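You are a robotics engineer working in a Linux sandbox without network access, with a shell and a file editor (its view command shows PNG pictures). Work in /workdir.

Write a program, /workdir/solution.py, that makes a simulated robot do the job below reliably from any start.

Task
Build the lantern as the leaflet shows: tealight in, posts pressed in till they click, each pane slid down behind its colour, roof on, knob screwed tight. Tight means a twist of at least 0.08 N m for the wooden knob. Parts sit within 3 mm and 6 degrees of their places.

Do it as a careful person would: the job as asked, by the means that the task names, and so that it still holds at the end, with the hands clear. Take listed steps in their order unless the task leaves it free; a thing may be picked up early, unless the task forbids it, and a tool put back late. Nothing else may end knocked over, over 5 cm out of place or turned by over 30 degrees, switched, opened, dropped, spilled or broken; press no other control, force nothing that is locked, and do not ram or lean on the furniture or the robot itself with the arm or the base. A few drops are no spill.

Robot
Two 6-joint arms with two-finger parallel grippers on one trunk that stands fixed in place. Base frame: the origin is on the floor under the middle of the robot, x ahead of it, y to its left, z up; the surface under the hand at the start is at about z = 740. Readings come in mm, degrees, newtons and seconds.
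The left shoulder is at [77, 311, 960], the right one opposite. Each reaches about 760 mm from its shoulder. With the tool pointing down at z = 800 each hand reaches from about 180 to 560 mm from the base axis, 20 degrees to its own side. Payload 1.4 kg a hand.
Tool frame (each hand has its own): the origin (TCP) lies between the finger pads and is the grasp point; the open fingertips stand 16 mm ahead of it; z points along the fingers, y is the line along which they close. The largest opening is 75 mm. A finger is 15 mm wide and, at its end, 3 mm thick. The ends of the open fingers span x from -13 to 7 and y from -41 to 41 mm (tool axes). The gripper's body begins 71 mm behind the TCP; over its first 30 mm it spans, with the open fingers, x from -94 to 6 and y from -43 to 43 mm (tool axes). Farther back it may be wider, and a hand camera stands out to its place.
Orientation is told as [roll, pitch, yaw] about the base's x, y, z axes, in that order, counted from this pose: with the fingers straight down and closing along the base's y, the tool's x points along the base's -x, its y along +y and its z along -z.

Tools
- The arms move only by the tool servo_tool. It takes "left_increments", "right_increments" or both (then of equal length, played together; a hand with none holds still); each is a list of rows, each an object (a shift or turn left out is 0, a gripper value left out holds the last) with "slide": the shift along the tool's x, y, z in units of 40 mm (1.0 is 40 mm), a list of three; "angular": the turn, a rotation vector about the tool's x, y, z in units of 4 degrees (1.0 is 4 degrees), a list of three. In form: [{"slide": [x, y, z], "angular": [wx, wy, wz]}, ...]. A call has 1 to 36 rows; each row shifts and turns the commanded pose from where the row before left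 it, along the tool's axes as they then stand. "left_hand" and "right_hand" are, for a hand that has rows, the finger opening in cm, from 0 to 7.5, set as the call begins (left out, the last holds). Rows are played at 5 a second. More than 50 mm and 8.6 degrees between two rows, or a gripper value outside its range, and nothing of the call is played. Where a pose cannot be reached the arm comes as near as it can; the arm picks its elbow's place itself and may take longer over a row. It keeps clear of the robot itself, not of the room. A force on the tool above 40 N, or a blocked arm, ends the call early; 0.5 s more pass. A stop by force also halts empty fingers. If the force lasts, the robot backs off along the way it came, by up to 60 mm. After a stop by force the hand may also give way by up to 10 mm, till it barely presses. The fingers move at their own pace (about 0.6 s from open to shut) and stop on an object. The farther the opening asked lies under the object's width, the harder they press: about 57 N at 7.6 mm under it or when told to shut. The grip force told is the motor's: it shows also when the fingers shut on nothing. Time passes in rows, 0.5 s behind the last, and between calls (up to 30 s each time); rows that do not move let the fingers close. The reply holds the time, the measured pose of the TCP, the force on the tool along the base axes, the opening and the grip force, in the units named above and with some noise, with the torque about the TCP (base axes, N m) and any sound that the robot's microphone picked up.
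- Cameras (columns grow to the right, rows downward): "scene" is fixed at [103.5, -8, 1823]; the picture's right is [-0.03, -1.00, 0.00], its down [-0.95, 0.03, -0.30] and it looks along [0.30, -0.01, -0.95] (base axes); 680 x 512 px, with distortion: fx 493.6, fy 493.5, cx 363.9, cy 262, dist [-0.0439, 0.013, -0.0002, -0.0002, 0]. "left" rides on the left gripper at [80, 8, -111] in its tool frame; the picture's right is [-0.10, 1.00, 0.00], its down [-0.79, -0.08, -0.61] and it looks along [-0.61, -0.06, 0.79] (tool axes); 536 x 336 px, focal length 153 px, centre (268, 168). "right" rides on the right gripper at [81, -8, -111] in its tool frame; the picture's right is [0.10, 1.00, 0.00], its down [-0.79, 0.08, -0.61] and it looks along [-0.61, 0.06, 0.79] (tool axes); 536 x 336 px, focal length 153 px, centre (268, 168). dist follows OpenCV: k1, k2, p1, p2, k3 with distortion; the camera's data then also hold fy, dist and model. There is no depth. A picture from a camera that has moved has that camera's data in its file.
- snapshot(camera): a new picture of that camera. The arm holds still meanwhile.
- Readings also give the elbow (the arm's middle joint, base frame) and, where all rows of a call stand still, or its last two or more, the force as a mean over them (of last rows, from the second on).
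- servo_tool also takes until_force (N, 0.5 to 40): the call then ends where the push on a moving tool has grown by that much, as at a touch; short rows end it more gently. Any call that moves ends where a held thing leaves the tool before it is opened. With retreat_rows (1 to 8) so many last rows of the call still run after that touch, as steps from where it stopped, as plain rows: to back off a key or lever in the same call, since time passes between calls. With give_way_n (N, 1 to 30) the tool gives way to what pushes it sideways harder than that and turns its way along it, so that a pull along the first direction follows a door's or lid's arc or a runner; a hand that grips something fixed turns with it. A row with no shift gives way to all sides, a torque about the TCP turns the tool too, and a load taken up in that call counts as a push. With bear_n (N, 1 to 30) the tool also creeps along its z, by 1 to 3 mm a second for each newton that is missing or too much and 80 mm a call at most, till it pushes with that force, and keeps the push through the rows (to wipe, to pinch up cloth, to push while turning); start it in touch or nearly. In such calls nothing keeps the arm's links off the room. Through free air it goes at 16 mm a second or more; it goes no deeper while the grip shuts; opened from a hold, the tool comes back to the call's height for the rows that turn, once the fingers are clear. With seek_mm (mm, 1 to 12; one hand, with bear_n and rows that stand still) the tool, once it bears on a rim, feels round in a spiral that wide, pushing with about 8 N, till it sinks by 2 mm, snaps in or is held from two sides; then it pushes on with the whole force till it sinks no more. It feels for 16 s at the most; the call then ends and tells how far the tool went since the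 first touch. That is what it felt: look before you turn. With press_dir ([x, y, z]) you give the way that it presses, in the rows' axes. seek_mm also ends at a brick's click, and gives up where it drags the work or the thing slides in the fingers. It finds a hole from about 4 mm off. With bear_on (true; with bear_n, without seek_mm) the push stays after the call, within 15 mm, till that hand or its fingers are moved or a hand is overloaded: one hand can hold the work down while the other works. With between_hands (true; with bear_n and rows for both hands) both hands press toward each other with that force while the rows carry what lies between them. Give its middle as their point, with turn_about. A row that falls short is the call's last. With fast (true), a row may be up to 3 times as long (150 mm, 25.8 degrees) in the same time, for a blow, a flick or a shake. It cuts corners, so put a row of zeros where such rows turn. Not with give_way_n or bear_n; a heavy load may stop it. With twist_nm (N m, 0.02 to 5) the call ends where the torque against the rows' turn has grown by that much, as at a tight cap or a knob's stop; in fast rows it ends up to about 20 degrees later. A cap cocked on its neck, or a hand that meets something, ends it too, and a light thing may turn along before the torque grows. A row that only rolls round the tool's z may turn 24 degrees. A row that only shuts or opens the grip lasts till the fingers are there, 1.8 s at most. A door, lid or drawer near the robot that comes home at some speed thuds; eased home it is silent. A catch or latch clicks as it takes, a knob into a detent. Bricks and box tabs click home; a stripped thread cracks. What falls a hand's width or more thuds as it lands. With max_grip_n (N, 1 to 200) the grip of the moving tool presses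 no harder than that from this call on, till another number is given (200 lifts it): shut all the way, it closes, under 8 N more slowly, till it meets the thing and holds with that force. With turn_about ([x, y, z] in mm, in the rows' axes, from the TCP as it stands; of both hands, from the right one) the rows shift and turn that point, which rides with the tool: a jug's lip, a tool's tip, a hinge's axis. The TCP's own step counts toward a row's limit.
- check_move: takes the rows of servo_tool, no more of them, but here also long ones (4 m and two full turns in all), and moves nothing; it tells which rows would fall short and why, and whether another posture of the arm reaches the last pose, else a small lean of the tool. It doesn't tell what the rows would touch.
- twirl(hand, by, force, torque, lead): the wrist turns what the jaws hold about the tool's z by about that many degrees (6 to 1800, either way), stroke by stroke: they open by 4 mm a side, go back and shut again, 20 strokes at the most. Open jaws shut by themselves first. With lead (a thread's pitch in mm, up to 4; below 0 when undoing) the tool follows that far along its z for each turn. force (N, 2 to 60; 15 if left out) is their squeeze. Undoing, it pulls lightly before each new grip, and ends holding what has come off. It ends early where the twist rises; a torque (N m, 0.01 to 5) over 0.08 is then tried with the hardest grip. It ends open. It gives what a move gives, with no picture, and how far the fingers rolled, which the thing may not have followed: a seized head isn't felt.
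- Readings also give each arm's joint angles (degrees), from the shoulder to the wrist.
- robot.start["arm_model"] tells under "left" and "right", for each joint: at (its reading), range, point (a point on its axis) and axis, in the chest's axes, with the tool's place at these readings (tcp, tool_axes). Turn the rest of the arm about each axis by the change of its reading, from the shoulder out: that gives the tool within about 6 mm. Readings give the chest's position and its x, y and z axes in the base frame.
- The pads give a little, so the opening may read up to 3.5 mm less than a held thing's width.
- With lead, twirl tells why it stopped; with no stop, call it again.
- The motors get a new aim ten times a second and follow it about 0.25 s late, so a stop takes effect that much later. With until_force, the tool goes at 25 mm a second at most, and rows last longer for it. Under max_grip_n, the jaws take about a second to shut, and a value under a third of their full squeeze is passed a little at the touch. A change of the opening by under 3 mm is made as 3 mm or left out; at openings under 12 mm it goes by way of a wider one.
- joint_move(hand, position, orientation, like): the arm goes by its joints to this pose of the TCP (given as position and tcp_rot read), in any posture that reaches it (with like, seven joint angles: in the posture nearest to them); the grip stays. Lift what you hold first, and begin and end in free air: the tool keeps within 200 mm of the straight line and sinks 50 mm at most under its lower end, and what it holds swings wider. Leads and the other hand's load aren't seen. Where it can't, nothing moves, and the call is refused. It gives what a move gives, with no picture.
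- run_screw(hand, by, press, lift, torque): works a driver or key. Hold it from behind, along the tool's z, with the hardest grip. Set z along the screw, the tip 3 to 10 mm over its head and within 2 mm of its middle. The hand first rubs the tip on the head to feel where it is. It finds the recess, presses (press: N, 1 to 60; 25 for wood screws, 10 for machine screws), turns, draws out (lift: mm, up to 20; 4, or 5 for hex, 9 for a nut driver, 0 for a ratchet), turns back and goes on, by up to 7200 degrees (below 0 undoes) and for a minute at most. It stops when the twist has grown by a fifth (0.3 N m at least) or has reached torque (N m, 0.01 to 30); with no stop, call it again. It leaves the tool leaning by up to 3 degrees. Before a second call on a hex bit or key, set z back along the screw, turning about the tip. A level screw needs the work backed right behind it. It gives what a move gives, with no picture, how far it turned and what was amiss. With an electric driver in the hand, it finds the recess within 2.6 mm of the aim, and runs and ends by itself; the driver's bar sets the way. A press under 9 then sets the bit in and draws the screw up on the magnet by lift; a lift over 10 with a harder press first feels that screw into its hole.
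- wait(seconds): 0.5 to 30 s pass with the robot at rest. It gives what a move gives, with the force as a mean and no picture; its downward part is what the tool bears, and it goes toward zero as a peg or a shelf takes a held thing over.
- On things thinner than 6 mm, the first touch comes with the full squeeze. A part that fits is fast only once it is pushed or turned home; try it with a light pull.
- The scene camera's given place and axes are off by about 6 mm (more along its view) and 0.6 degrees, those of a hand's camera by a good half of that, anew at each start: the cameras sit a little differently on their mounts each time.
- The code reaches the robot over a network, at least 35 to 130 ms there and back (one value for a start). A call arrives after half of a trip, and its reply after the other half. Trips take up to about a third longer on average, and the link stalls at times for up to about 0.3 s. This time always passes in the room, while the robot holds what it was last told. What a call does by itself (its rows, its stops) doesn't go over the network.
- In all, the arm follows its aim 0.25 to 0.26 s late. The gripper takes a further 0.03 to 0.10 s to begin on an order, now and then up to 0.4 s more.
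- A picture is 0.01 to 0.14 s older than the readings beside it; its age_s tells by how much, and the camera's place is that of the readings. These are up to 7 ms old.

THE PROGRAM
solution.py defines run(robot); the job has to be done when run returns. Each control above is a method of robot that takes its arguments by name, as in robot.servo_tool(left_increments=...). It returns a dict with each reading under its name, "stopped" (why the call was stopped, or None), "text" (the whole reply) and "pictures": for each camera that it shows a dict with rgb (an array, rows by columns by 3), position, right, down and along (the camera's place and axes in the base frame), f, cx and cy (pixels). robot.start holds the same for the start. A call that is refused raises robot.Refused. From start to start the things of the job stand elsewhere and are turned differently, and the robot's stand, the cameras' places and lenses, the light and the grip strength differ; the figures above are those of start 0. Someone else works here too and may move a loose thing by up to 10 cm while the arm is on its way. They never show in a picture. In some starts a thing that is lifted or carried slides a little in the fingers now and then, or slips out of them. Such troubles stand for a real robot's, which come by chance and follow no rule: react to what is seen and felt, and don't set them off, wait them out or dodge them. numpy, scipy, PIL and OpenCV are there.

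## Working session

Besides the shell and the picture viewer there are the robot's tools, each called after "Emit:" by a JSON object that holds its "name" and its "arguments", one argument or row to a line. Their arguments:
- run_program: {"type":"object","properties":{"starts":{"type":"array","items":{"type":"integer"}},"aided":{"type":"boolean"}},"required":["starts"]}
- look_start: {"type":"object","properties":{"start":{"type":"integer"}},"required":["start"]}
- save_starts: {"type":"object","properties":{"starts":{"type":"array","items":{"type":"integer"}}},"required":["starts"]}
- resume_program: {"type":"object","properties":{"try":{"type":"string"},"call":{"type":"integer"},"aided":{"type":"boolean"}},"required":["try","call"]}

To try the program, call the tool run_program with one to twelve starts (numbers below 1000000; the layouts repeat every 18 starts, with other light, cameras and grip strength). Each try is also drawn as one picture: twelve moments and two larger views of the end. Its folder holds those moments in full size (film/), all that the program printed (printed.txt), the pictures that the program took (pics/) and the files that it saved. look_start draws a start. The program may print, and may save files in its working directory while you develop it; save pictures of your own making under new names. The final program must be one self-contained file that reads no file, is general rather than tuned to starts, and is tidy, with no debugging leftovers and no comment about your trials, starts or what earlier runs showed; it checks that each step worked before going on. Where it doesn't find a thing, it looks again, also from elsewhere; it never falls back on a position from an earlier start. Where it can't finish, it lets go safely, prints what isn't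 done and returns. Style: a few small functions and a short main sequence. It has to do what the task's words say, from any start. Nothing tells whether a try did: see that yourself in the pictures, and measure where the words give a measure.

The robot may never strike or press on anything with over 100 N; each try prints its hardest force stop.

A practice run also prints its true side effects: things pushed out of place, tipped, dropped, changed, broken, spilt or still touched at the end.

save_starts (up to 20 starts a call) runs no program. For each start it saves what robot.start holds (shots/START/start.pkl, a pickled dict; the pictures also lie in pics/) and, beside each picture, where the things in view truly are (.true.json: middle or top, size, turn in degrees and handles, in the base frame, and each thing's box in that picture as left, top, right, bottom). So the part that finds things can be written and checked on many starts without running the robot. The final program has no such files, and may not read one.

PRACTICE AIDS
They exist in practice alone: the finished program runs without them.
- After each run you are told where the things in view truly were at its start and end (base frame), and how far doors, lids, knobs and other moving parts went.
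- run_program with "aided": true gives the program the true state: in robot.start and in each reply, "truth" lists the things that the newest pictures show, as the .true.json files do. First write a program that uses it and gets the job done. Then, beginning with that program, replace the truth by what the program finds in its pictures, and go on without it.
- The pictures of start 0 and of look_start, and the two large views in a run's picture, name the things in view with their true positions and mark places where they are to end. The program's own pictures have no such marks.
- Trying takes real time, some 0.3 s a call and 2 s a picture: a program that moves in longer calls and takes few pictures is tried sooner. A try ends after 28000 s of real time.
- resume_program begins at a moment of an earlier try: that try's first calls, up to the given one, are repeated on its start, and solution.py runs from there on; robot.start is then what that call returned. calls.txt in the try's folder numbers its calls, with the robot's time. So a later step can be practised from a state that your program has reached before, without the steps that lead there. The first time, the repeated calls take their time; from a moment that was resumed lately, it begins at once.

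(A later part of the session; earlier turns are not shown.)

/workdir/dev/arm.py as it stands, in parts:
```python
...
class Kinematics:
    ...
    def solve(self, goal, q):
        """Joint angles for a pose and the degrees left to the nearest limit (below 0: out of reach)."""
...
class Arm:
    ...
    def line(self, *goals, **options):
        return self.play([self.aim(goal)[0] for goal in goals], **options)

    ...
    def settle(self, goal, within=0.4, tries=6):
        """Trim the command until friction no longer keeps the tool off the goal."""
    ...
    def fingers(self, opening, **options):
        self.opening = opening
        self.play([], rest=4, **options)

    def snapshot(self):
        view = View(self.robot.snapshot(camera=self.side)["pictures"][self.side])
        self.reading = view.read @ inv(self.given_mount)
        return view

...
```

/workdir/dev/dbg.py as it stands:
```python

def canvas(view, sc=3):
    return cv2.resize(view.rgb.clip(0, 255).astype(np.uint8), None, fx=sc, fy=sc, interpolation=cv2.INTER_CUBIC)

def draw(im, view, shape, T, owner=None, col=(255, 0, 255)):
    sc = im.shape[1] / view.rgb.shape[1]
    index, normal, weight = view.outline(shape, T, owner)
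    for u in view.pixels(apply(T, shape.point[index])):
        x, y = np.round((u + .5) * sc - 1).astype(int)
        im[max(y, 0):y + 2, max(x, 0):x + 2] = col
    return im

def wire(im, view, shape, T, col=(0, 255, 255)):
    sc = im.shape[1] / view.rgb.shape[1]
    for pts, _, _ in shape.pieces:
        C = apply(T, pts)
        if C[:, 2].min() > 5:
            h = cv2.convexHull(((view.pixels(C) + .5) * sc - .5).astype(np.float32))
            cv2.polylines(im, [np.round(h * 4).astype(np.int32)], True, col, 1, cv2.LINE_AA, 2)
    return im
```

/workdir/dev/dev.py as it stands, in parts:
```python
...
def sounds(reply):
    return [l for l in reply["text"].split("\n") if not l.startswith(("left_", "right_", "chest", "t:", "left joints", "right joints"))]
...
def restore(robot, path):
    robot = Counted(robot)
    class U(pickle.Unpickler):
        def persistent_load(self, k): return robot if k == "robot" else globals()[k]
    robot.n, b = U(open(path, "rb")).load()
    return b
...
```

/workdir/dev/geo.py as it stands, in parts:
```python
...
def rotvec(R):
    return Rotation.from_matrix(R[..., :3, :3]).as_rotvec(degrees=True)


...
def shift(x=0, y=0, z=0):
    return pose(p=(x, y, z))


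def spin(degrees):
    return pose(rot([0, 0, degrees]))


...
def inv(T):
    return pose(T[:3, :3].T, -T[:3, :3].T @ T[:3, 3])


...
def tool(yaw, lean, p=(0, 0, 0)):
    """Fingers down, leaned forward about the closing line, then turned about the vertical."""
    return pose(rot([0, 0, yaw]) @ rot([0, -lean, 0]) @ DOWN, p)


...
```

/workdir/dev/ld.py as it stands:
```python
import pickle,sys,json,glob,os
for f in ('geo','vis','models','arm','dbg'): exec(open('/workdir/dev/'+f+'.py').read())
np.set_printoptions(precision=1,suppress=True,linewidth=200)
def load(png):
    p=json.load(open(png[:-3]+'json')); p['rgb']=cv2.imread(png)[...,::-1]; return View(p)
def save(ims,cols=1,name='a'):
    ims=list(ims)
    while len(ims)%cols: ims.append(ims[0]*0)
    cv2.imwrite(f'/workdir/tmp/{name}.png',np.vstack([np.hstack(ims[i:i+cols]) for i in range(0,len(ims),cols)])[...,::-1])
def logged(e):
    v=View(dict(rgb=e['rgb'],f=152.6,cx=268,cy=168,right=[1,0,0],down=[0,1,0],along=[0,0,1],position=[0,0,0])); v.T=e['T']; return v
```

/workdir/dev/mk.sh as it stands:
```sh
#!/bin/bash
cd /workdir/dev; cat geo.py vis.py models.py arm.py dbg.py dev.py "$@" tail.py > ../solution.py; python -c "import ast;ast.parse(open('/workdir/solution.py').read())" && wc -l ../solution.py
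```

```bash
cd /workdir/dev; grep -v "shut\|down" ../runs/015_start2/printed.txt | cut -c1-170; tail -8 ../runs/015_start2/calls.txt; ls ../runs/015_start2
```

```text
over t 271.4 [  0.1  -0.5 154.7] tilt [-0.1  0. ] lag [-4.6 -0.3 -0.8] [-0.6  0.6 -0.1] F [-0.8 -0.1  0. ] M [-0.05, 0.04, 0.02] 24.6 56.8  
turned 0 t 288.7 [ -1.2  -0.4 147.8] tilt [-0.5  0.6] lag [-1.3  0.3  2.7] [-0.6 -0.4  0.4] F [-4.4  1.  -1.1] M [-0.06, 0.07, 0.03] 25.1 19.5  
   knob [  0.3  -0.3 147.9] 0.4043668969141126
turned 1 t 308.1 [ -1.6   1.7 143.3] tilt [-0.4 -0.2] lag [-1.7  2.2 -1.4] [ 0.2 -0.4  0.9] F [-8.3  3.3  0.3] M [0.01, -0.03, 0.08] 25.2 13.7  
turned 2 t 327.0 [ -0.8   1.2 145.2] tilt [-0.6  0.3] lag [-1.   1.8  0.8] [-0.3 -0.6  0.7] F [-4.1  1.4 -0.2] M [-0.06, -0.01, 0.03] 25.1 14.8  
turned 3 t 345.2 [ -1.    1.8 143.7] tilt [-0.8  0. ] lag [-1.2  2.3 -0.3] [-0.  -0.8  0.6] F [-6.9  2.9 -0.3] M [-0.04, -0.06, 0.1] 25.1 15.8  
   knob [ -0.5   0.1 146.7] 0.3642751376981309
turned 4 t 365.1 [ -1.4  -0.2 145.2] tilt [-0.8  0.8] lag [-1.6  0.6  1.5] [-0.8 -0.8  0.8] F [-5.6  2.3  0.1] M [0.02, 0.08, 0.09] 25.2 16.2  
turned 5 t 384.2 [ -1.7  -0.4 145. ] tilt [-0.4  0.5] lag [-1.8  0.3  1.6] [-0.5 -0.3  0.5] F [-8.5  2.4  0.8] M [-0.03, 0.01, 0.07] 25.1 15.4  
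turned 6 t 402.3 [ -1.6   0.2 144.1] tilt [-0.5  0.7] lag [-1.7  1.   1. ] [-0.7 -0.5  0.8] F [-7.5  1.7 -0.1] M [-0.05, 0.05, 0.07] 25.1 15.0  
   knob [ -0.8   0.1 145.8] 0.3423842471944845
turned 7 t 420.6 [ -1.4   1.3 143. ] tilt [-0.7  0.6] lag [-1.5  2.   0.3] [-0.6 -0.7  0.3] F [-7.8  1.8 -0.6] M [-0.03, -0.03, 0.09] 25.2 16.0  
turned 8 t 441.2 [ -1.5   0.8 144. ] tilt [-0.7  0.5] lag [-1.6  1.5  1.6] [-0.5 -0.7  0.7] F [-7.2  3.7  0.3] M [-0.04, 0.02, 0.07] 25.1 14.5  
turned 9 t 460.1 [ -1.4   1.2 142.3] tilt [-0.7  0.2] lag [-1.5  1.8  0.2] [-0.3 -0.7  0.4] F [-8.   2.3  0.8] M [-0.05, -0.03, 0.07] 25.1 13.8  
   knob [ -0.7   0.1 145.1] 0.3203024095958763
turned 10 t 479.8 [ -1.3   0.5 144.6] tilt [-0.8  0.7] lag [-1.4  1.2  2.8] [-0.7 -0.7  0.7] F [ 2.5 -1.1  2.1] M [0.11, 0.04, 0.06] 25.1 15.2  
turned 11 t 498.6 [ -1.6   0.7 142.6] tilt [-0.6  0.1] lag [-1.7  1.3  1.3] [-0.1 -0.6  0.5] F [-7.1  3.8  0.8] M [0.0, 0.04, 0.06] 25.1 15.9  
turned 12 t 517.0 [ -1.6   1.4 141.5] tilt [-0.9  0. ] lag [-1.8  1.9  0.5] [-0.  -0.9  0.5] F [-6.6  2.  -0.8] M [0.0, -0.01, 0.1] 25.2 15.2  
   knob [ -0.8   0.2 144.1] 0.33636679848091683
turned 13 t 536.8 [ -1.5   2.  141.2] tilt [-1.   0.1] lag [-1.7  2.6  0.4] [-0.1 -1.   0.3] F [-9.   2.9 -0.9] M [0.0, 0.0, 0.1] 25.1 15.3  
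turned 14 t 557.3 [ -0.9   1.1 141.3] tilt [-0.9 -0.1] lag [-1.1  1.6  0.9] [ 0.1 -0.9  0.3] F [-7.6  1.6 -4.1] M [-0.01, -0.13, 0.12] 25.1 15.4  
turned 15 t 576.8 [ -1.6   1.6 141.6] tilt [-0.9  0.3] lag [-1.7  2.3  1.5] [-0.3 -0.8  0.4] F [ 7.1 -1.5  4.3] M [0.12, 0.14, 0.04] 25.3 16.6  
   knob [ -0.9   0.4 143.1] 0.35762277076617
turned 16 t 597.2 [ -1.4   1.5 141.4] tilt [-1.2 -0.2] lag [-1.6  2.   1.7] [ 0.2 -1.1  0.5] F [-7.1  1.1  0. ] M [0.0, -0.07, 0.09] 25.1 14.8  
turned 17 t 618.3 [ -2.    1.2 141.9] tilt [-0.9  0.1] lag [-2.2  1.8  2.3] [-0.1 -0.9  0.5] F [-8.   1.5 -0.5] M [-0.04, -0.01, 0.04] 25.1 15.1  
turned 18 t 637.2 [ -1.8   1.4 142.4] tilt [-1.  -0.3] lag [-2.   1.9  2.9] [ 0.3 -1.   0.4] F [-7.1  0.9  0.6] M [-0.03, -0.1, 0.06] 25.2 16.6  
   knob [ -0.8   0.1 141.3] 0.3633059136674372
turned 19 t 657.9 [ -1.4   0.7 141.7] tilt [-0.6 -0.1] lag [0. 0. 0.] [0. 0. 0.] F [ 6.5 -2.7  0.7] M [0.04, 0.1, -0.07] 25.1 14.7 stopped in row 27 (left hand): the torq
CHECKPOINT stop call 408
405 646.3 s servo_tool
406 647.0 s servo_tool
407 649.2 s servo_tool
408 657.9 s servo_tool
409 658.6 s servo_tool
410 660.6 s servo_tool
411 661.6 s servo_tool
412 661.6 s snapshot
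calls.txt
cp_stop.pkl
film
film.png
log.pkl
pics
printed.txt
solution.py
trace.pkl
```

```bash
cd /workdir/dev; cat > e11.py <<'E'

def run(robot):
    b = restore(robot, "/workdir/runs/015_start2/cp_stop.pkl"); L, R = b.left, b.right
    roof, knob = b.parts[-2:]
    grip = knob.local
    G = lambda z, yaw: shift(0, -0.5, z) @ spin(yaw) @ inv(grip)
    def st(tag):
        K = L.T @ grip
        tr = {t["name"]: t for t in L.robot.snapshot(camera="scene").get("truth", [])} if "!" in tag else {}
        print(tag, K[:3, 3], "yaw %.1f" % rotvec(K)[2], "lag", L.reading[:3, 3] - L.command[:3, 3], rotvec(L.reading @ inv(L.command)), "F", L.force, "M", L.reply["left_wrist_torque"], L.reply["left_grip_force"], (L.reply["stopped"] or "")[:18], [s for s in sounds(L.reply) if "heard" in s] or "",
              [(n[-5:], tr[n]["yaw"]) for n in ("wooden knob", "lantern roof", "slate lantern base") if n in tr])
    z = 143
    for force in (0, 8, 15, 25, 57):
        L.fingers(36); st("open!")
        L.line(*[G(z, y) for y in np.linspace(rotvec(L.T @ grip)[2], -20, 12)[1:]]); L.settle(G(z, -20), .8, 2)
        if force: L.fingers(0, max_grip_n=force)
        print("force", force)
        for k in range(9):
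            L.line(G(z - 2, -20 - 2.5 * (k + 1)), turn=1.3); st("  turn" + "!" * (k in (3, 8)))
    L.fingers(40); L.line(shift(z=40) @ L.T)
E
./mk.sh ecom.py e11.py
```

```text
724 ../solution.py
```

Emit:
{"name": "resume_program", "arguments": {
  "try": "015_start2",
  "call": 408,
  "aided": true
}}

```text
start 2: the program ran to its end; ended at 744 s after 86 calls; force stops 0; side effects: none; picture: runs/016_start2/film.png
truly, at the start (base frame, mm): beeswax tealight middle [510.0, -380.0, 756.0], turned -113.0 degrees; red glass pane middle [442.0, -265.0, 798.0], turned -90.0 degrees; blue glass pane middle [542.0, -150.0, 798.0], turned -90.0 degrees; yellow glass pane middle [442.0, -155.0, 798.0], turned -90.0 degrees; green glass pane middle [542.0, -260.0, 798.0], turned -90.0 degrees; lantern roof middle [434.0, 234.0, 777.0], turned -61.0 degrees; grooved lantern post middle [553.0, 325.0, 807.0], turned -90.0 degrees; grooved lantern post middle [553.0, 265.0, 807.0], turned -90.0 degrees; grooved lantern post middle [553.0, 205.0, 807.0], turned -90.0 degrees; grooved lantern post middle [553.0, 145.0, 807.0], turned -90.0 degrees; wooden knob middle [505.0, 380.0, 766.0], turned -90.0 degrees; purple moon cloth middle [418.0, 605.0, 763.0], its own corners [[350.0, 643.0, 740.0], [337.0, 532.0, 741.0], [557.0, 514.0, 740.0], [476.0, 714.0, 740.0]], 38% lying open; slate lantern base middle [485.0, 10.0, 759.0], turned -90.0 degrees; lantern board middle [485.0, 10.0, 752.0], turned -90.0 degrees
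truly, at the end (base frame, mm): beeswax tealight middle [510.0, -380.0, 756.0], turned -113.0 degrees; red glass pane middle [444.0, -265.0, 798.0], turned -90.0 degrees; blue glass pane middle [544.0, -150.0, 798.0], turned -90.0 degrees; yellow glass pane middle [444.0, -155.0, 798.0], turned -90.0 degrees; green glass pane middle [544.0, -260.0, 798.0], turned -90.0 degrees; lantern roof middle [485.0, 10.0, 891.0], turned -91.0 degrees; grooved lantern post middle [441.0, 54.0, 814.0], turned -90.0 degrees; grooved lantern post middle [441.0, -34.0, 814.0], turned -90.0 degrees; grooved lantern post middle [529.0, 54.0, 814.0], turned -90.0 degrees; grooved lantern post middle [529.0, -34.0, 814.0], turned -90.0 degrees; wooden knob middle [485.0, 10.0, 927.0], turned -77.0 degrees; slate lantern base middle [485.0, 10.0, 759.0], turned -90.0 degrees; lantern board middle [485.0, 10.0, 752.0], turned -90.0 degrees; lantern leaflet middle [724.0, 57.0, 873.0], turned -92.0 degrees
 lag [-0.8  0.2  2. ] [ 0.1 -0.2  1.8] F [-4.3  2.9  0.5] M [-0.08, -0.06, 0.33] 20.8   []
  turn [ -0.6  -0.2 143.3] yaw -25.4 lag [-0.8  0.3  2.3] [-0.1 -0.4  2.1] F [ 4.2 -4.4  3.1] M [0.15, 0.13, 0.29] 22.6   []
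  turn! [ -0.5  -0.7 143.1] yaw -28.0 lag [-0.6 -0.2  2.2] [-0.1 -0.5  2.1] F [-0.1 -0.2  1.4] M [0.03, -0.03, 0.28] 23.3   [(' knob', -77.0), (' roof', -91.0), (' base', -90.0)]
  turn [ -0.5  -1.3 143.3] yaw -30.8 lag [-0.6 -0.9  2.4] [ 0.1 -0.4  1.7] F [ 0.8 -0.1  1.5] M [0.04, -0.01, 0.25] 23.1   []
  turn [ -0.4  -1.5 143.3] yaw -33.1 lag [-0.6 -1.1  2.3] [-0.  -0.6  1.9] F [ 3.3 -3.2  2.2] M [0.06, 0.07, 0.23] 23.4   []
  turn [ -0.7  -1.6 143.3] yaw -35.4 lag [-0.9 -1.1  2.4] [-0.1 -0.4  2.1] F [ 2.  -1.6  1.4] M [0.05, -0.03, 0.35] 23.4   []
  turn [ -0.8  -1.2 143.3] yaw -37.5 lag [-0.9 -0.7  2.4] [-0.2 -0.4  2.5] F [-5.1  2.2  0.6] M [-0.07, -0.04, 0.35] 22.6   []
  turn! [ -1.2  -1.  143.6] yaw -40.1 lag [-1.3 -0.5  2.7] [-0.1 -0.3  2.4] F [ 0.  -1.1 -1. ] M [-0.02, -0.01, 0.35] 22.8   [(' knob', -77.0), (' roof', -91.0), (' base', -90.0)]
open! [ -1.6  -1.9 143.6] yaw -41.5 lag [-1.7 -1.5  2.7] [ 0.  -0.4  1. ] F [ 1.1 -0.7 -0.2] M [0.06, 0.0, 0.08] 0.1   [(' knob', -77.0), (' roof', -91.0), (' base', -90.0)]
force 57
  turn [ -1.6  -0.8 142.8] yaw -20.3 lag [-1.7 -0.4  1.9] [ 0.  -0.1  2.2] F [ 3.8 -2.8  3.9] M [0.11, 0.21, 0.37] 57.2   []
  turn [ -0.9  -0.3 142.7] yaw -21.5 lag [-1.   0.2  1.8] [-0.1 -0.2  3.5] F [ 1.4 -3.1  3.1] M [0.16, -0.03, 0.61] 57.0   []
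  turn [ -1.    0.2 143.2] yaw -24.5 lag [-1.1  0.6  2.2] [ 0.  -0.1  3. ] F [ 0.6 -3.8  3.5] M [0.19, 0.04, 0.56] 57.2   []
  turn! [ -1.   -0.3 143. ] yaw -27.0 lag [-1.   0.2  2.1] [-0.  -0.1  3. ] F [ 1.3 -2.6  3.2] M [0.17, 0.03, 0.55] 56.7   [(' knob', -77.0), (' roof', -91.0), (' base', -90.0)]
  turn [ -0.8  -0.1 143.4] yaw -29.6 lag [-0.9  0.4  2.5] [-0.3 -0.3  2.9] F [ 4.9 -5.4  2.7] M [0.22, 0.05, 0.58] 57.3   []
  turn [ -0.6  -0.5 143.3] yaw -31.9 lag [-0.6  0.   2.3] [-0.3 -0.1  3.2] F [ 4.3 -5.2  2.4] M [0.22, -0.05, 0.58] 57.3   []
  turn [ -0.8  -0.7 143.1] yaw -34.2 lag [-0.9 -0.1  2.2] [-0.4 -0.1  3.3] F [-6.4  3.1 -0.3] M [0.03, -0.11, 0.65] 57.8   []
  turn [ -0.8  -1.6 143.3] yaw -36.7 lag [-0.8 -1.   2.4] [-0.5 -0.1  3.3] F [-1.8 -1.1  0.4] M [-0.05, -0.09, 0.61] 56.9   []
  turn! [ -1.   -1.4 143.5] yaw -38.9 lag [-1.1 -0.9  2.6] [-0.3 -0.2  3.6] F [-3.8  1.   0.6] M [-0.09, -0.06, 0.58] 57.1   [(' knob', -77.0), (' roof', -91.0), (' base', -90.0)]
```

```bash
cd /workdir/dev; cat ../runs/016_start2/printed.txt | cut -c1-200 | head -48
```

```text
open! [ -1.5   0.6 141.5] yaw -76.8 lag [-0.2  0.  -0.2] [-0.1 -0.   0. ] F [ 0.4 -0.2  0.2] M [-0.01, -0.02, -0.01] 0.1   [(' knob', -75.0), (' roof', -89.0), (' base', -90.0)]
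force 0
  turn [ -1.    1.4 140.1] yaw -21.4 lag [-1.   1.7 -0.9] [0.5 0.2 1.1] F [ 1.9 -1.5  0.3] M [0.01, 0.02, 0.07] 0.0   []
  turn [  0.2   0.5 140.4] yaw -24.2 lag [ 0.2  0.9 -0.5] [ 0.5 -0.   0.8] F [ 3.5 -4.5  0. ] M [0.08, 0.04, 0.09] 0.1   []
  turn [  0.1   1.6 139.9] yaw -26.9 lag [ 0.1  1.9 -1.1] [ 0.5 -0.   0.6] F [ 3.4 -3.3  1.2] M [0.03, 0.08, 0.05] 0.1   []
  turn! [  0.1   1.8 139.8] yaw -29.0 lag [ 0.2  2.2 -1.2] [0.2 0.2 1. ] F [ 4.6 -2.9 -0.3] M [0.01, 0.02, 0.06] 0.0   [(' knob', -75.0), (' roof', -89.0), (' base', -90.0)]
  turn [ -0.2   0.7 140.4] yaw -31.8 lag [-0.2  1.1 -0.5] [0.3 0.  0.7] F [ 1.9 -1.7 -0.7] M [0.0, -0.01, 0.02] 0.0   []
  turn [ -0.1   0.3 140.6] yaw -34.3 lag [-0.1  0.6 -0.4] [ 0.3 -0.1  0.7] F [ 5.9 -4.7  0.8] M [0.05, 0.07, 0.09] 0.1   []
  turn [  0.4   0.5 141.1] yaw -36.7 lag [0.3 0.9 0.1] [ 0.4 -0.1  0.8] F [-0.1  0.4 -0.8] M [-0.02, -0.03, 0.07] 0.1   []
  turn [  0.9   0.  141.6] yaw -39.2 lag [0.8 0.4 0.6] [ 0.4 -0.4  0.9] F [-3.9  1.4 -1.3] M [-0.01, -0.03, 0.06] 0.1   []
  turn! [  0.2   0.5 141.5] yaw -42.0 lag [0.1 0.9 0.5] [ 0.1 -0.2  0.5] F [ 0.9 -1.1 -0.9] M [0.01, -0.02, 0.06] 0.1   [(' knob', -75.0), (' roof', -89.0), (' base', -90.0)]
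open! [  0.3   0.6 141.5] yaw -41.9 lag [0.2 1.  0.5] [ 0.1 -0.3  0.6] F [ 1.1 -0.4 -0.4] M [0.0, -0.01, 0.08] 0.0   [(' knob', -75.0), (' roof', -89.0), (' base', -90.0)]
force 8
  turn [  0.3  -0.5 142.6] yaw -21.1 lag [ 0.2 -0.1  1.6] [ 0.1 -0.4  1.4] F [ 3.6 -4.1  2.6] M [0.05, 0.07, 0.14] 11.7   []
  turn [  0.9  -0.2 142.8] yaw -23.5 lag [0.8 0.4 1.9] [-0.1 -0.5  1.5] F [ 4.8 -4.9  2.4] M [0.17, 0.06, 0.23] 12.0   []
  turn [  1.1  -0.5 142.7] yaw -26.1 lag [0.9 0.  1.7] [-0.  -0.5  1.4] F [ 4.6 -4.   2.9] M [0.04, 0.1, 0.09] 11.7   []
  turn! [  1.1  -0.9 142.5] yaw -28.9 lag [ 1.  -0.4  1.5] [ 0.1 -0.3  1.1] F [-4.6  2.1  0.2] M [-0.04, -0.09, 0.12] 6.2   [(' knob', -77.0), (' roof', -91.0), (' base', -90.0)]
  turn [  0.8  -1.  142.4] yaw -31.5 lag [ 0.7 -0.6  1.5] [ 0.3 -0.4  1.1] F [-4.8  3.3 -0.9] M [-0.05, -0.07, 0.17] 6.9   []
  turn [  1.   -1.2 142.4] yaw -33.3 lag [ 0.9 -0.8  1.4] [-0.  -0.4  1.7] F [-1.2  0.3 -0.1] M [0.03, -0.07, 0.14] 6.5   []
  turn [  0.9  -0.6 142.7] yaw -36.3 lag [ 0.8 -0.1  1.7] [-0.1 -0.4  1.2] F [ 3.4 -3.   1.2] M [0.06, -0.04, 0.12] 6.2   []
  turn [  0.6  -0.8 142.9] yaw -38.9 lag [ 0.5 -0.3  1.9] [ 0.1 -0.5  1.1] F [-0.1 -2.3  0.1] M [0.01, -0.03, 0.13] 4.9   []
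  turn! [  0.1  -0.9 142.7] yaw -41.4 lag [-0.  -0.5  1.8] [ 0.1 -0.4  1.1] F [ 3.6 -2.7  2.1] M [0.08, 0.04, 0.11] 6.1   [(' knob', -77.0), (' roof', -91.0), (' base', -90.0)]
open! [ -0.3   0.1 141.6] yaw -41.4 lag [-0.4  0.5  0.7] [ 0.1 -0.3  1.1] F [ 3.1 -3.  -0.4] M [0.02, 0.03, 0.08] 0.1   [(' knob', -76.0), (' roof', -91.0), (' base', -90.0)]
force 15
  turn [ -0.5  -0.7 143.3] yaw -20.7 lag [-0.7 -0.2  2.3] [-0.1 -0.5  1.8] F [-0.6 -0.2  2.7] M [0.01, 0.06, 0.24] 15.1   []
  turn [ -0.1  -0.4 143.3] yaw -23.4 lag [-0.2  0.1  2.4] [ 0.  -0.3  1.6] F [-4.5  2.5  0.6] M [0.06, -0.06, 0.19] 14.2   []
  turn [  0.4  -0.1 143.6] yaw -26.0 lag [0.2 0.4 2.6] [-0.3 -0.5  1.5] F [-3.2  1.5 -0.5] M [0.08, -0.08, 0.24] 14.2   []
  turn! [  0.6  -0.6 143.7] yaw -28.3 lag [ 0.5 -0.1  2.8] [-0.  -0.5  1.7] F [-1.8  1.9  0.3] M [0.02, 0.02, 0.2] 15.2   [(' knob', -77.0), (' roof', -91.0), (' base', -90.0)]
  turn [  0.6  -1.1 144. ] yaw -31.3 lag [ 0.4 -0.6  3.1] [-0.1 -0.7  1.2] F [-0.7  0.2 -0.2] M [0.03, -0.05, 0.24] 15.6   []
  turn [  0.4  -1.3 144.1] yaw -33.4 lag [ 0.2 -0.8  3.1] [-0.1 -0.6  1.6] F [-1.   0.6  0.2] M [-0.07, -0.11, 0.12] 15.9   []
  turn [ -0.   -1.  144.1] yaw -35.9 lag [-0.2 -0.5  3.1] [-0.2 -0.5  1.6] F [ 4.1 -3.9  3. ] M [0.08, 0.09, 0.27] 15.1   []
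  turn [ -0.4  -1.2 143.9] yaw -38.1 lag [-0.6 -0.7  3. ] [-0.1 -0.6  2. ] F [-5.5  3.1  1.1] M [-0.05, -0.05, 0.28] 14.4   []
  turn! [ -0.6  -1.8 143.6] yaw -40.6 lag [-0.7 -1.3  2.7] [-0.2 -0.3  1.9] F [ 3.4 -1.6  3.7] M [-0.01, 0.06, 0.22] 14.8   [(' knob', -77.0), (' roof', -91.0), (' base', -90.0)]
open! [ -0.2  -1.7 144. ] yaw -40.4 lag [-0.4 -1.2  3.1] [-0.2 -0.4  2.1] F [-0.5  0.1  0.3] M [0.0, -0.03, 0.01] 0.2   [(' knob', -76.0), (' roof', -91.0), (' base', -90.0)]
force 25
  turn [ -0.9  -0.9 143.1] yaw -20.5 lag [-0.9 -0.4  2.1] [0.  0.1 2. ] F [ 2.2 -2.7  3.6] M [0.04, 0.09, 0.25] 20.5   []
  turn [ -0.7  -0.3 142.9] yaw -23.2 lag [-0.8  0.2  2. ] [ 0.1 -0.2  1.8] F [-4.3  2.9  0.5] M [-0.08, -0.06, 0.33] 20.8   []
  turn [ -0.6  -0.2 143.3] yaw -25.4 lag [-0.8  0.3  2.3] [-0.1 -0.4  2.1] F [ 4.2 -4.4  3.1] M [0.15, 0.13, 0.29] 22.6   []
  turn! [ -0.5  -0.7 143.1] yaw -28.0 lag [-0.6 -0.2  2.2] [-0.1 -0.5  2.1] F [-0.1 -0.2  1.4] M [0.03, -0.03, 0.28] 23.3   [(' knob', -77.0), (' roof', -91.0), (' base', -90.0)]
  turn [ -0.5  -1.3 143.3] yaw -30.8 lag [-0.6 -0.9  2.4] [ 0.1 -0.4  1.7] F [ 0.8 -0.1  1.5] M [0.04, -0.01, 0.25] 23.1   []
  turn [ -0.4  -1.5 143.3] yaw -33.1 lag [-0.6 -1.1  2.3] [-0.  -0.6  1.9] F [ 3.3 -3.2  2.2] M [0.06, 0.07, 0.23] 23.4   []
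  turn [ -0.7  -1.6 143.3] yaw -35.4 lag [-0.9 -1.1  2.4] [-0.1 -0.4  2.1] F [ 2.  -1.6  1.4] M [0.05, -0.03, 0.35] 23.4   []
  turn [ -0.8  -1.2 143.3] yaw -37.5 lag [-0.9 -0.7  2.4] [-0.2 -0.4  2.5] F [-5.1  2.2  0.6] M [-0.07, -0.04, 0.35] 22.6   []
  turn! [ -1.2  -1.  143.6] yaw -40.1 lag [-1.3 -0.5  2.7] [-0.1 -0.3  2.4] F [ 0.  -1.1 -1. ] M [-0.02, -0.01, 0.35] 22.8   [(' knob', -77.0), (' roof', -91.0), (' base', -90.0)]
open! [ -1.6  -1.9 143.6] yaw -41.5 lag [-1.7 -1.5  2.7] [ 0.  -0.4  1. ] F [ 1.1 -0.7 -0.2] M [0.06, 0.0, 0.08] 0.1   [(' knob', -77.0), (' roof', -91.0), (' base', -90.0)]
force 57
  turn [ -1.6  -0.8 142.8] yaw -20.3 lag [-1.7 -0.4  1.9] [ 0.  -0.1  2.2] F [ 3.8 -2.8  3.9] M [0.11, 0.21, 0.37] 57.2   []
  turn [ -0.9  -0.3 142.7] yaw -21.5 lag [-1.   0.2  1.8] [-0.1 -0.2  3.5] F [ 1.4 -3.1  3.1] M [0.16, -0.03, 0.61] 57.0   []
```

```bash
cd /workdir/dev; cat > reach2.py <<'E'
exec(open('/workdir/dev/ld.py').read())
st=pickle.load(open('/workdir/shots/2/start.pkl','rb'))
K=Kinematics(st,'left'); print(K.range, K.at)
def best(T):
    r=[K.solve(T,np.array(q0,float)) for q0 in (K.at,[0,40,90,20,90,0],[0,40,90,20,30,80],[0,40,90,20,150,-80])]
    return max(r,key=lambda t:t[1])
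def table(p,leans,flip=0):
    print(p,'flip',flip); yaws=range(-180,180,20); print('     ',*['%4d'%y for y in yaws])
    for l in leans:
        print('%4d '%l,*[('%4.0f'%m if m>=0 else '   .') for m in [best(tool(y,l,p)@spin(180*flip))[1] for y in yaws]])
for p in ((485,400,762),(505,450,753),(400,380,762),(350,330,753)):
    table(p,(-45,-30,-15,0,15,30,45))
table((485,10,935),(30,45,60,75,90))
table((485,10,935),(30,45,60,75,90),1)
table((435,10,935),(15,30,45,60,75,90))
E
python reach2.py
```

```text
[[-148.  173.]
 [ -88.  118.]
 [  16.  175.]
 [ -88.   88.]
 [   2.  178.]
 [-118.  118.]] [-35.1   4.4 102.2  73.1  90.6 -34.8]
(485, 400, 762) flip 0
      -180 -160 -140 -120 -100  -80  -60  -40  -20    0   20   40   60   80  100  120  140  160
 -45     .    .    .    .   23   30    .    .    .    .    .    .    .    .   20   32    4    .
 -30     .    .    .    .   20   38   16    .    .    .    .    .    .    8   31   27    3    .
 -15     .    .    .    .   15   36   30   18    6    .    .    2   14   26   38   22    1    .
   0     .    .    .    .   10   31   40   37   35   34   34   35   36   39   37   17    .    .
  15     .    .    .    .    4   25   45   53   58   60   60   59   55   49   31   11    .    .
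  30     .    .    .    .    .   18   41   63   67   63   63   65   65   48   25    3    .    .
  45     .    .    .    .    .    8   36   49   53   47   47   51   52   44   17    .    .    .
(505, 450, 753) flip 0
      -180 -160 -140 -120 -100  -80  -60  -40  -20    0   20   40   60   80  100  120  140  160
 -45     .    .    .    .   13   34    .    .    .    .    .    .    .    .    .   38    9    .
 -30     .    .    .    .   12   35   12    .    .    .    .    .    .    .   16   32    8    .
 -15     .    .    .    .    9   30   26    8    .    .    .    .    .   11   28   27    6    .
   0     .    .    .    .    4   25   35   31   28   26   25   26   28   32   35   22    1    .
  15     .    .    .    .    .   19   40   47   52   55   56   55   51   46   37   16    .    .
  30     .    .    .    .    .   12   35   58   68   74   72   74   67   55   32    9    .    .
  45     .    .    .    .    .    2   29   47   57   57   55   58   56   46   25    .    .    .
(400, 380, 762) flip 0
      -180 -160 -140 -120 -100  -80  -60  -40  -20    0   20   40   60   80  100  120  140  160
 -45     .    .    .    1   31   43   20    1    .    .    .    .    .   14   35   39   11    .
 -30     .    .    .    .   25   47   34   21   10    4    3    8   17   30   45   32    8    .
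 -15     .    .    .    .   18   39   45   37   31   28   27   30   35   43   45   25    3    .
   0     .    .    .    .   12   32   51   52   51   50   50   50   52   53   38   18    .    .
  15     .    .    .    .    4   25   45   58   57   56   56   56   58   52   31   11    .    .
  30     .    .    .    .    .   16   39   49   43   40   39   41   46   46   23    1    .    .
  45     .    .    .    .    .    5   31   41   31   26   25   29   37   41   13    .    .    .
(350, 330, 753) flip 0
      -180 -160 -140 -120 -100  -80  -60  -40  -20    0   20   40   60   80  100  120  140  160
 -45     .    .    .   20   45   42   24   11    2    .    .    6   16   31   48   37    8    .
 -30     .    .    .   14   38   53   39   29   22   19   20   25   33   45   50   29    4    .
 -15     .    .    .    7   29   49   52   46   41   39   40   43   48   55   41   21    .    .
   0     .    .    .    .   21   41   51   54   56   57   57   55   53   49   33   12    .    .
  15     .    .    .    .   11   32   43   42   41   40   40   41   42   44   24    3    .    .
  30     .    .    .    .    1   23   38   32   27   25   25   29   34   36   13    .    .    .
  45     .    .    .    .    .   10   37   24   15   11   12   18   29   26    0    .    .    .
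(485, 10, 935) flip 0
      -180 -160 -140 -120 -100  -80  -60  -40  -20    0   20   40   60   80  100  120  140  160
  30     .    .    .    .    7   27   38   43   41   34   20    .    .    .    .    .    .    .
  45     .    .    .    .   22   49   65   71   69   59   39    4    .    .    .    .    .    .
  60     .    .    .    .   30   41   60   63   64   51   35   10    .    .    .    .    .    .
  75     .    .    .    .   15   31   53   47   49   44   23    7    .    .    .    .    .    .
  90     .    .    .    .    4   25   19   16   17   21   16    .    .    .    .    .    .    .
(485, 10, 935) flip 1
      -180 -160 -140 -120 -100  -80  -60  -40  -20    0   20   40   60   80  100  120  140  160
  30     .    .    .    .   15    .    .    .    .    .    2    6    .    .    .    .    .    .
  45     .    .    .    .   17    .    .    .    .    .    1   11    .    .    .    .    .    .
  60     .    .    .    .   17    .    .    .    .    .    .   13    .    .    .    .    .    .
  75     .    .    .    .   10    .    .    .    .    .    .    9    .    .    .    .    .    .
  90     .    .    .    .    .    .    .    .    .    .    .    .    .    .    .    .    .    .
(435, 10, 935) flip 0
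      -180 -160 -140 -120 -100  -80  -60  -40  -20    0   20   40   60   80  100  120  140  160
  15     .    .    .    1    9   15   19   20   19   16   10    3    .    .    .    .    .    .
  30     .    .    .    3   22   36   45   48   46   39   26    8    .    .    .    .    .    .
  45     .    .    .    2   34   55   69   70   72   58   40   10    .    .    .    .    .    .
  60     .    .    .    .   31   43   56   52   55   47   33    9    .    .    .    .    .    .
  75     .    .    .    .   16   33   43   38   41   38   19    .    .    .    .    .    .    .
  90     .    .    .    .    5   18   13   11   12   17   10    .    .    .    .    .    .    .
```

```bash
cd /workdir; python - <<'E'
import json,glob
for n in range(18):
    th={}
    for f in glob.glob(f'shots/{n}/pics/*.true.json'):
        for t in json.load(open(f))['things']: th[t['name']]=t
    b=th['slate lantern base']['centre']; rel=lambda c:[round(c[0]-b[0]),round(c[1]-b[1]),round(c[2]-769)]
    o=[]
    for k in ('lantern leaflet','wooden knob','beeswax tealight','lantern roof'):
        t=th.get(k); o.append('%s %s y%d t%d'%(k[-4:],rel(t['centre']),t['yaw'],t.get('tilt',0))+(str(t['size']) if k[-1]=='t' and 'leaf' in k else '') if t else k[-4:]+' -')
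    c=th.get('purple moon cloth')
    print(n,b[:2],*o, c and min(p[1] for p in c['corners'])-b[1], [k for k in th if not any(w in k for w in ('pane','post','roof','knob','tealight','base','board','leaflet','cloth'))],sep=' | ')
E
```

```text
Traceback (most recent call last):
  File "<stdin>", line 6, in <module>
KeyError: 'slate lantern base'
```

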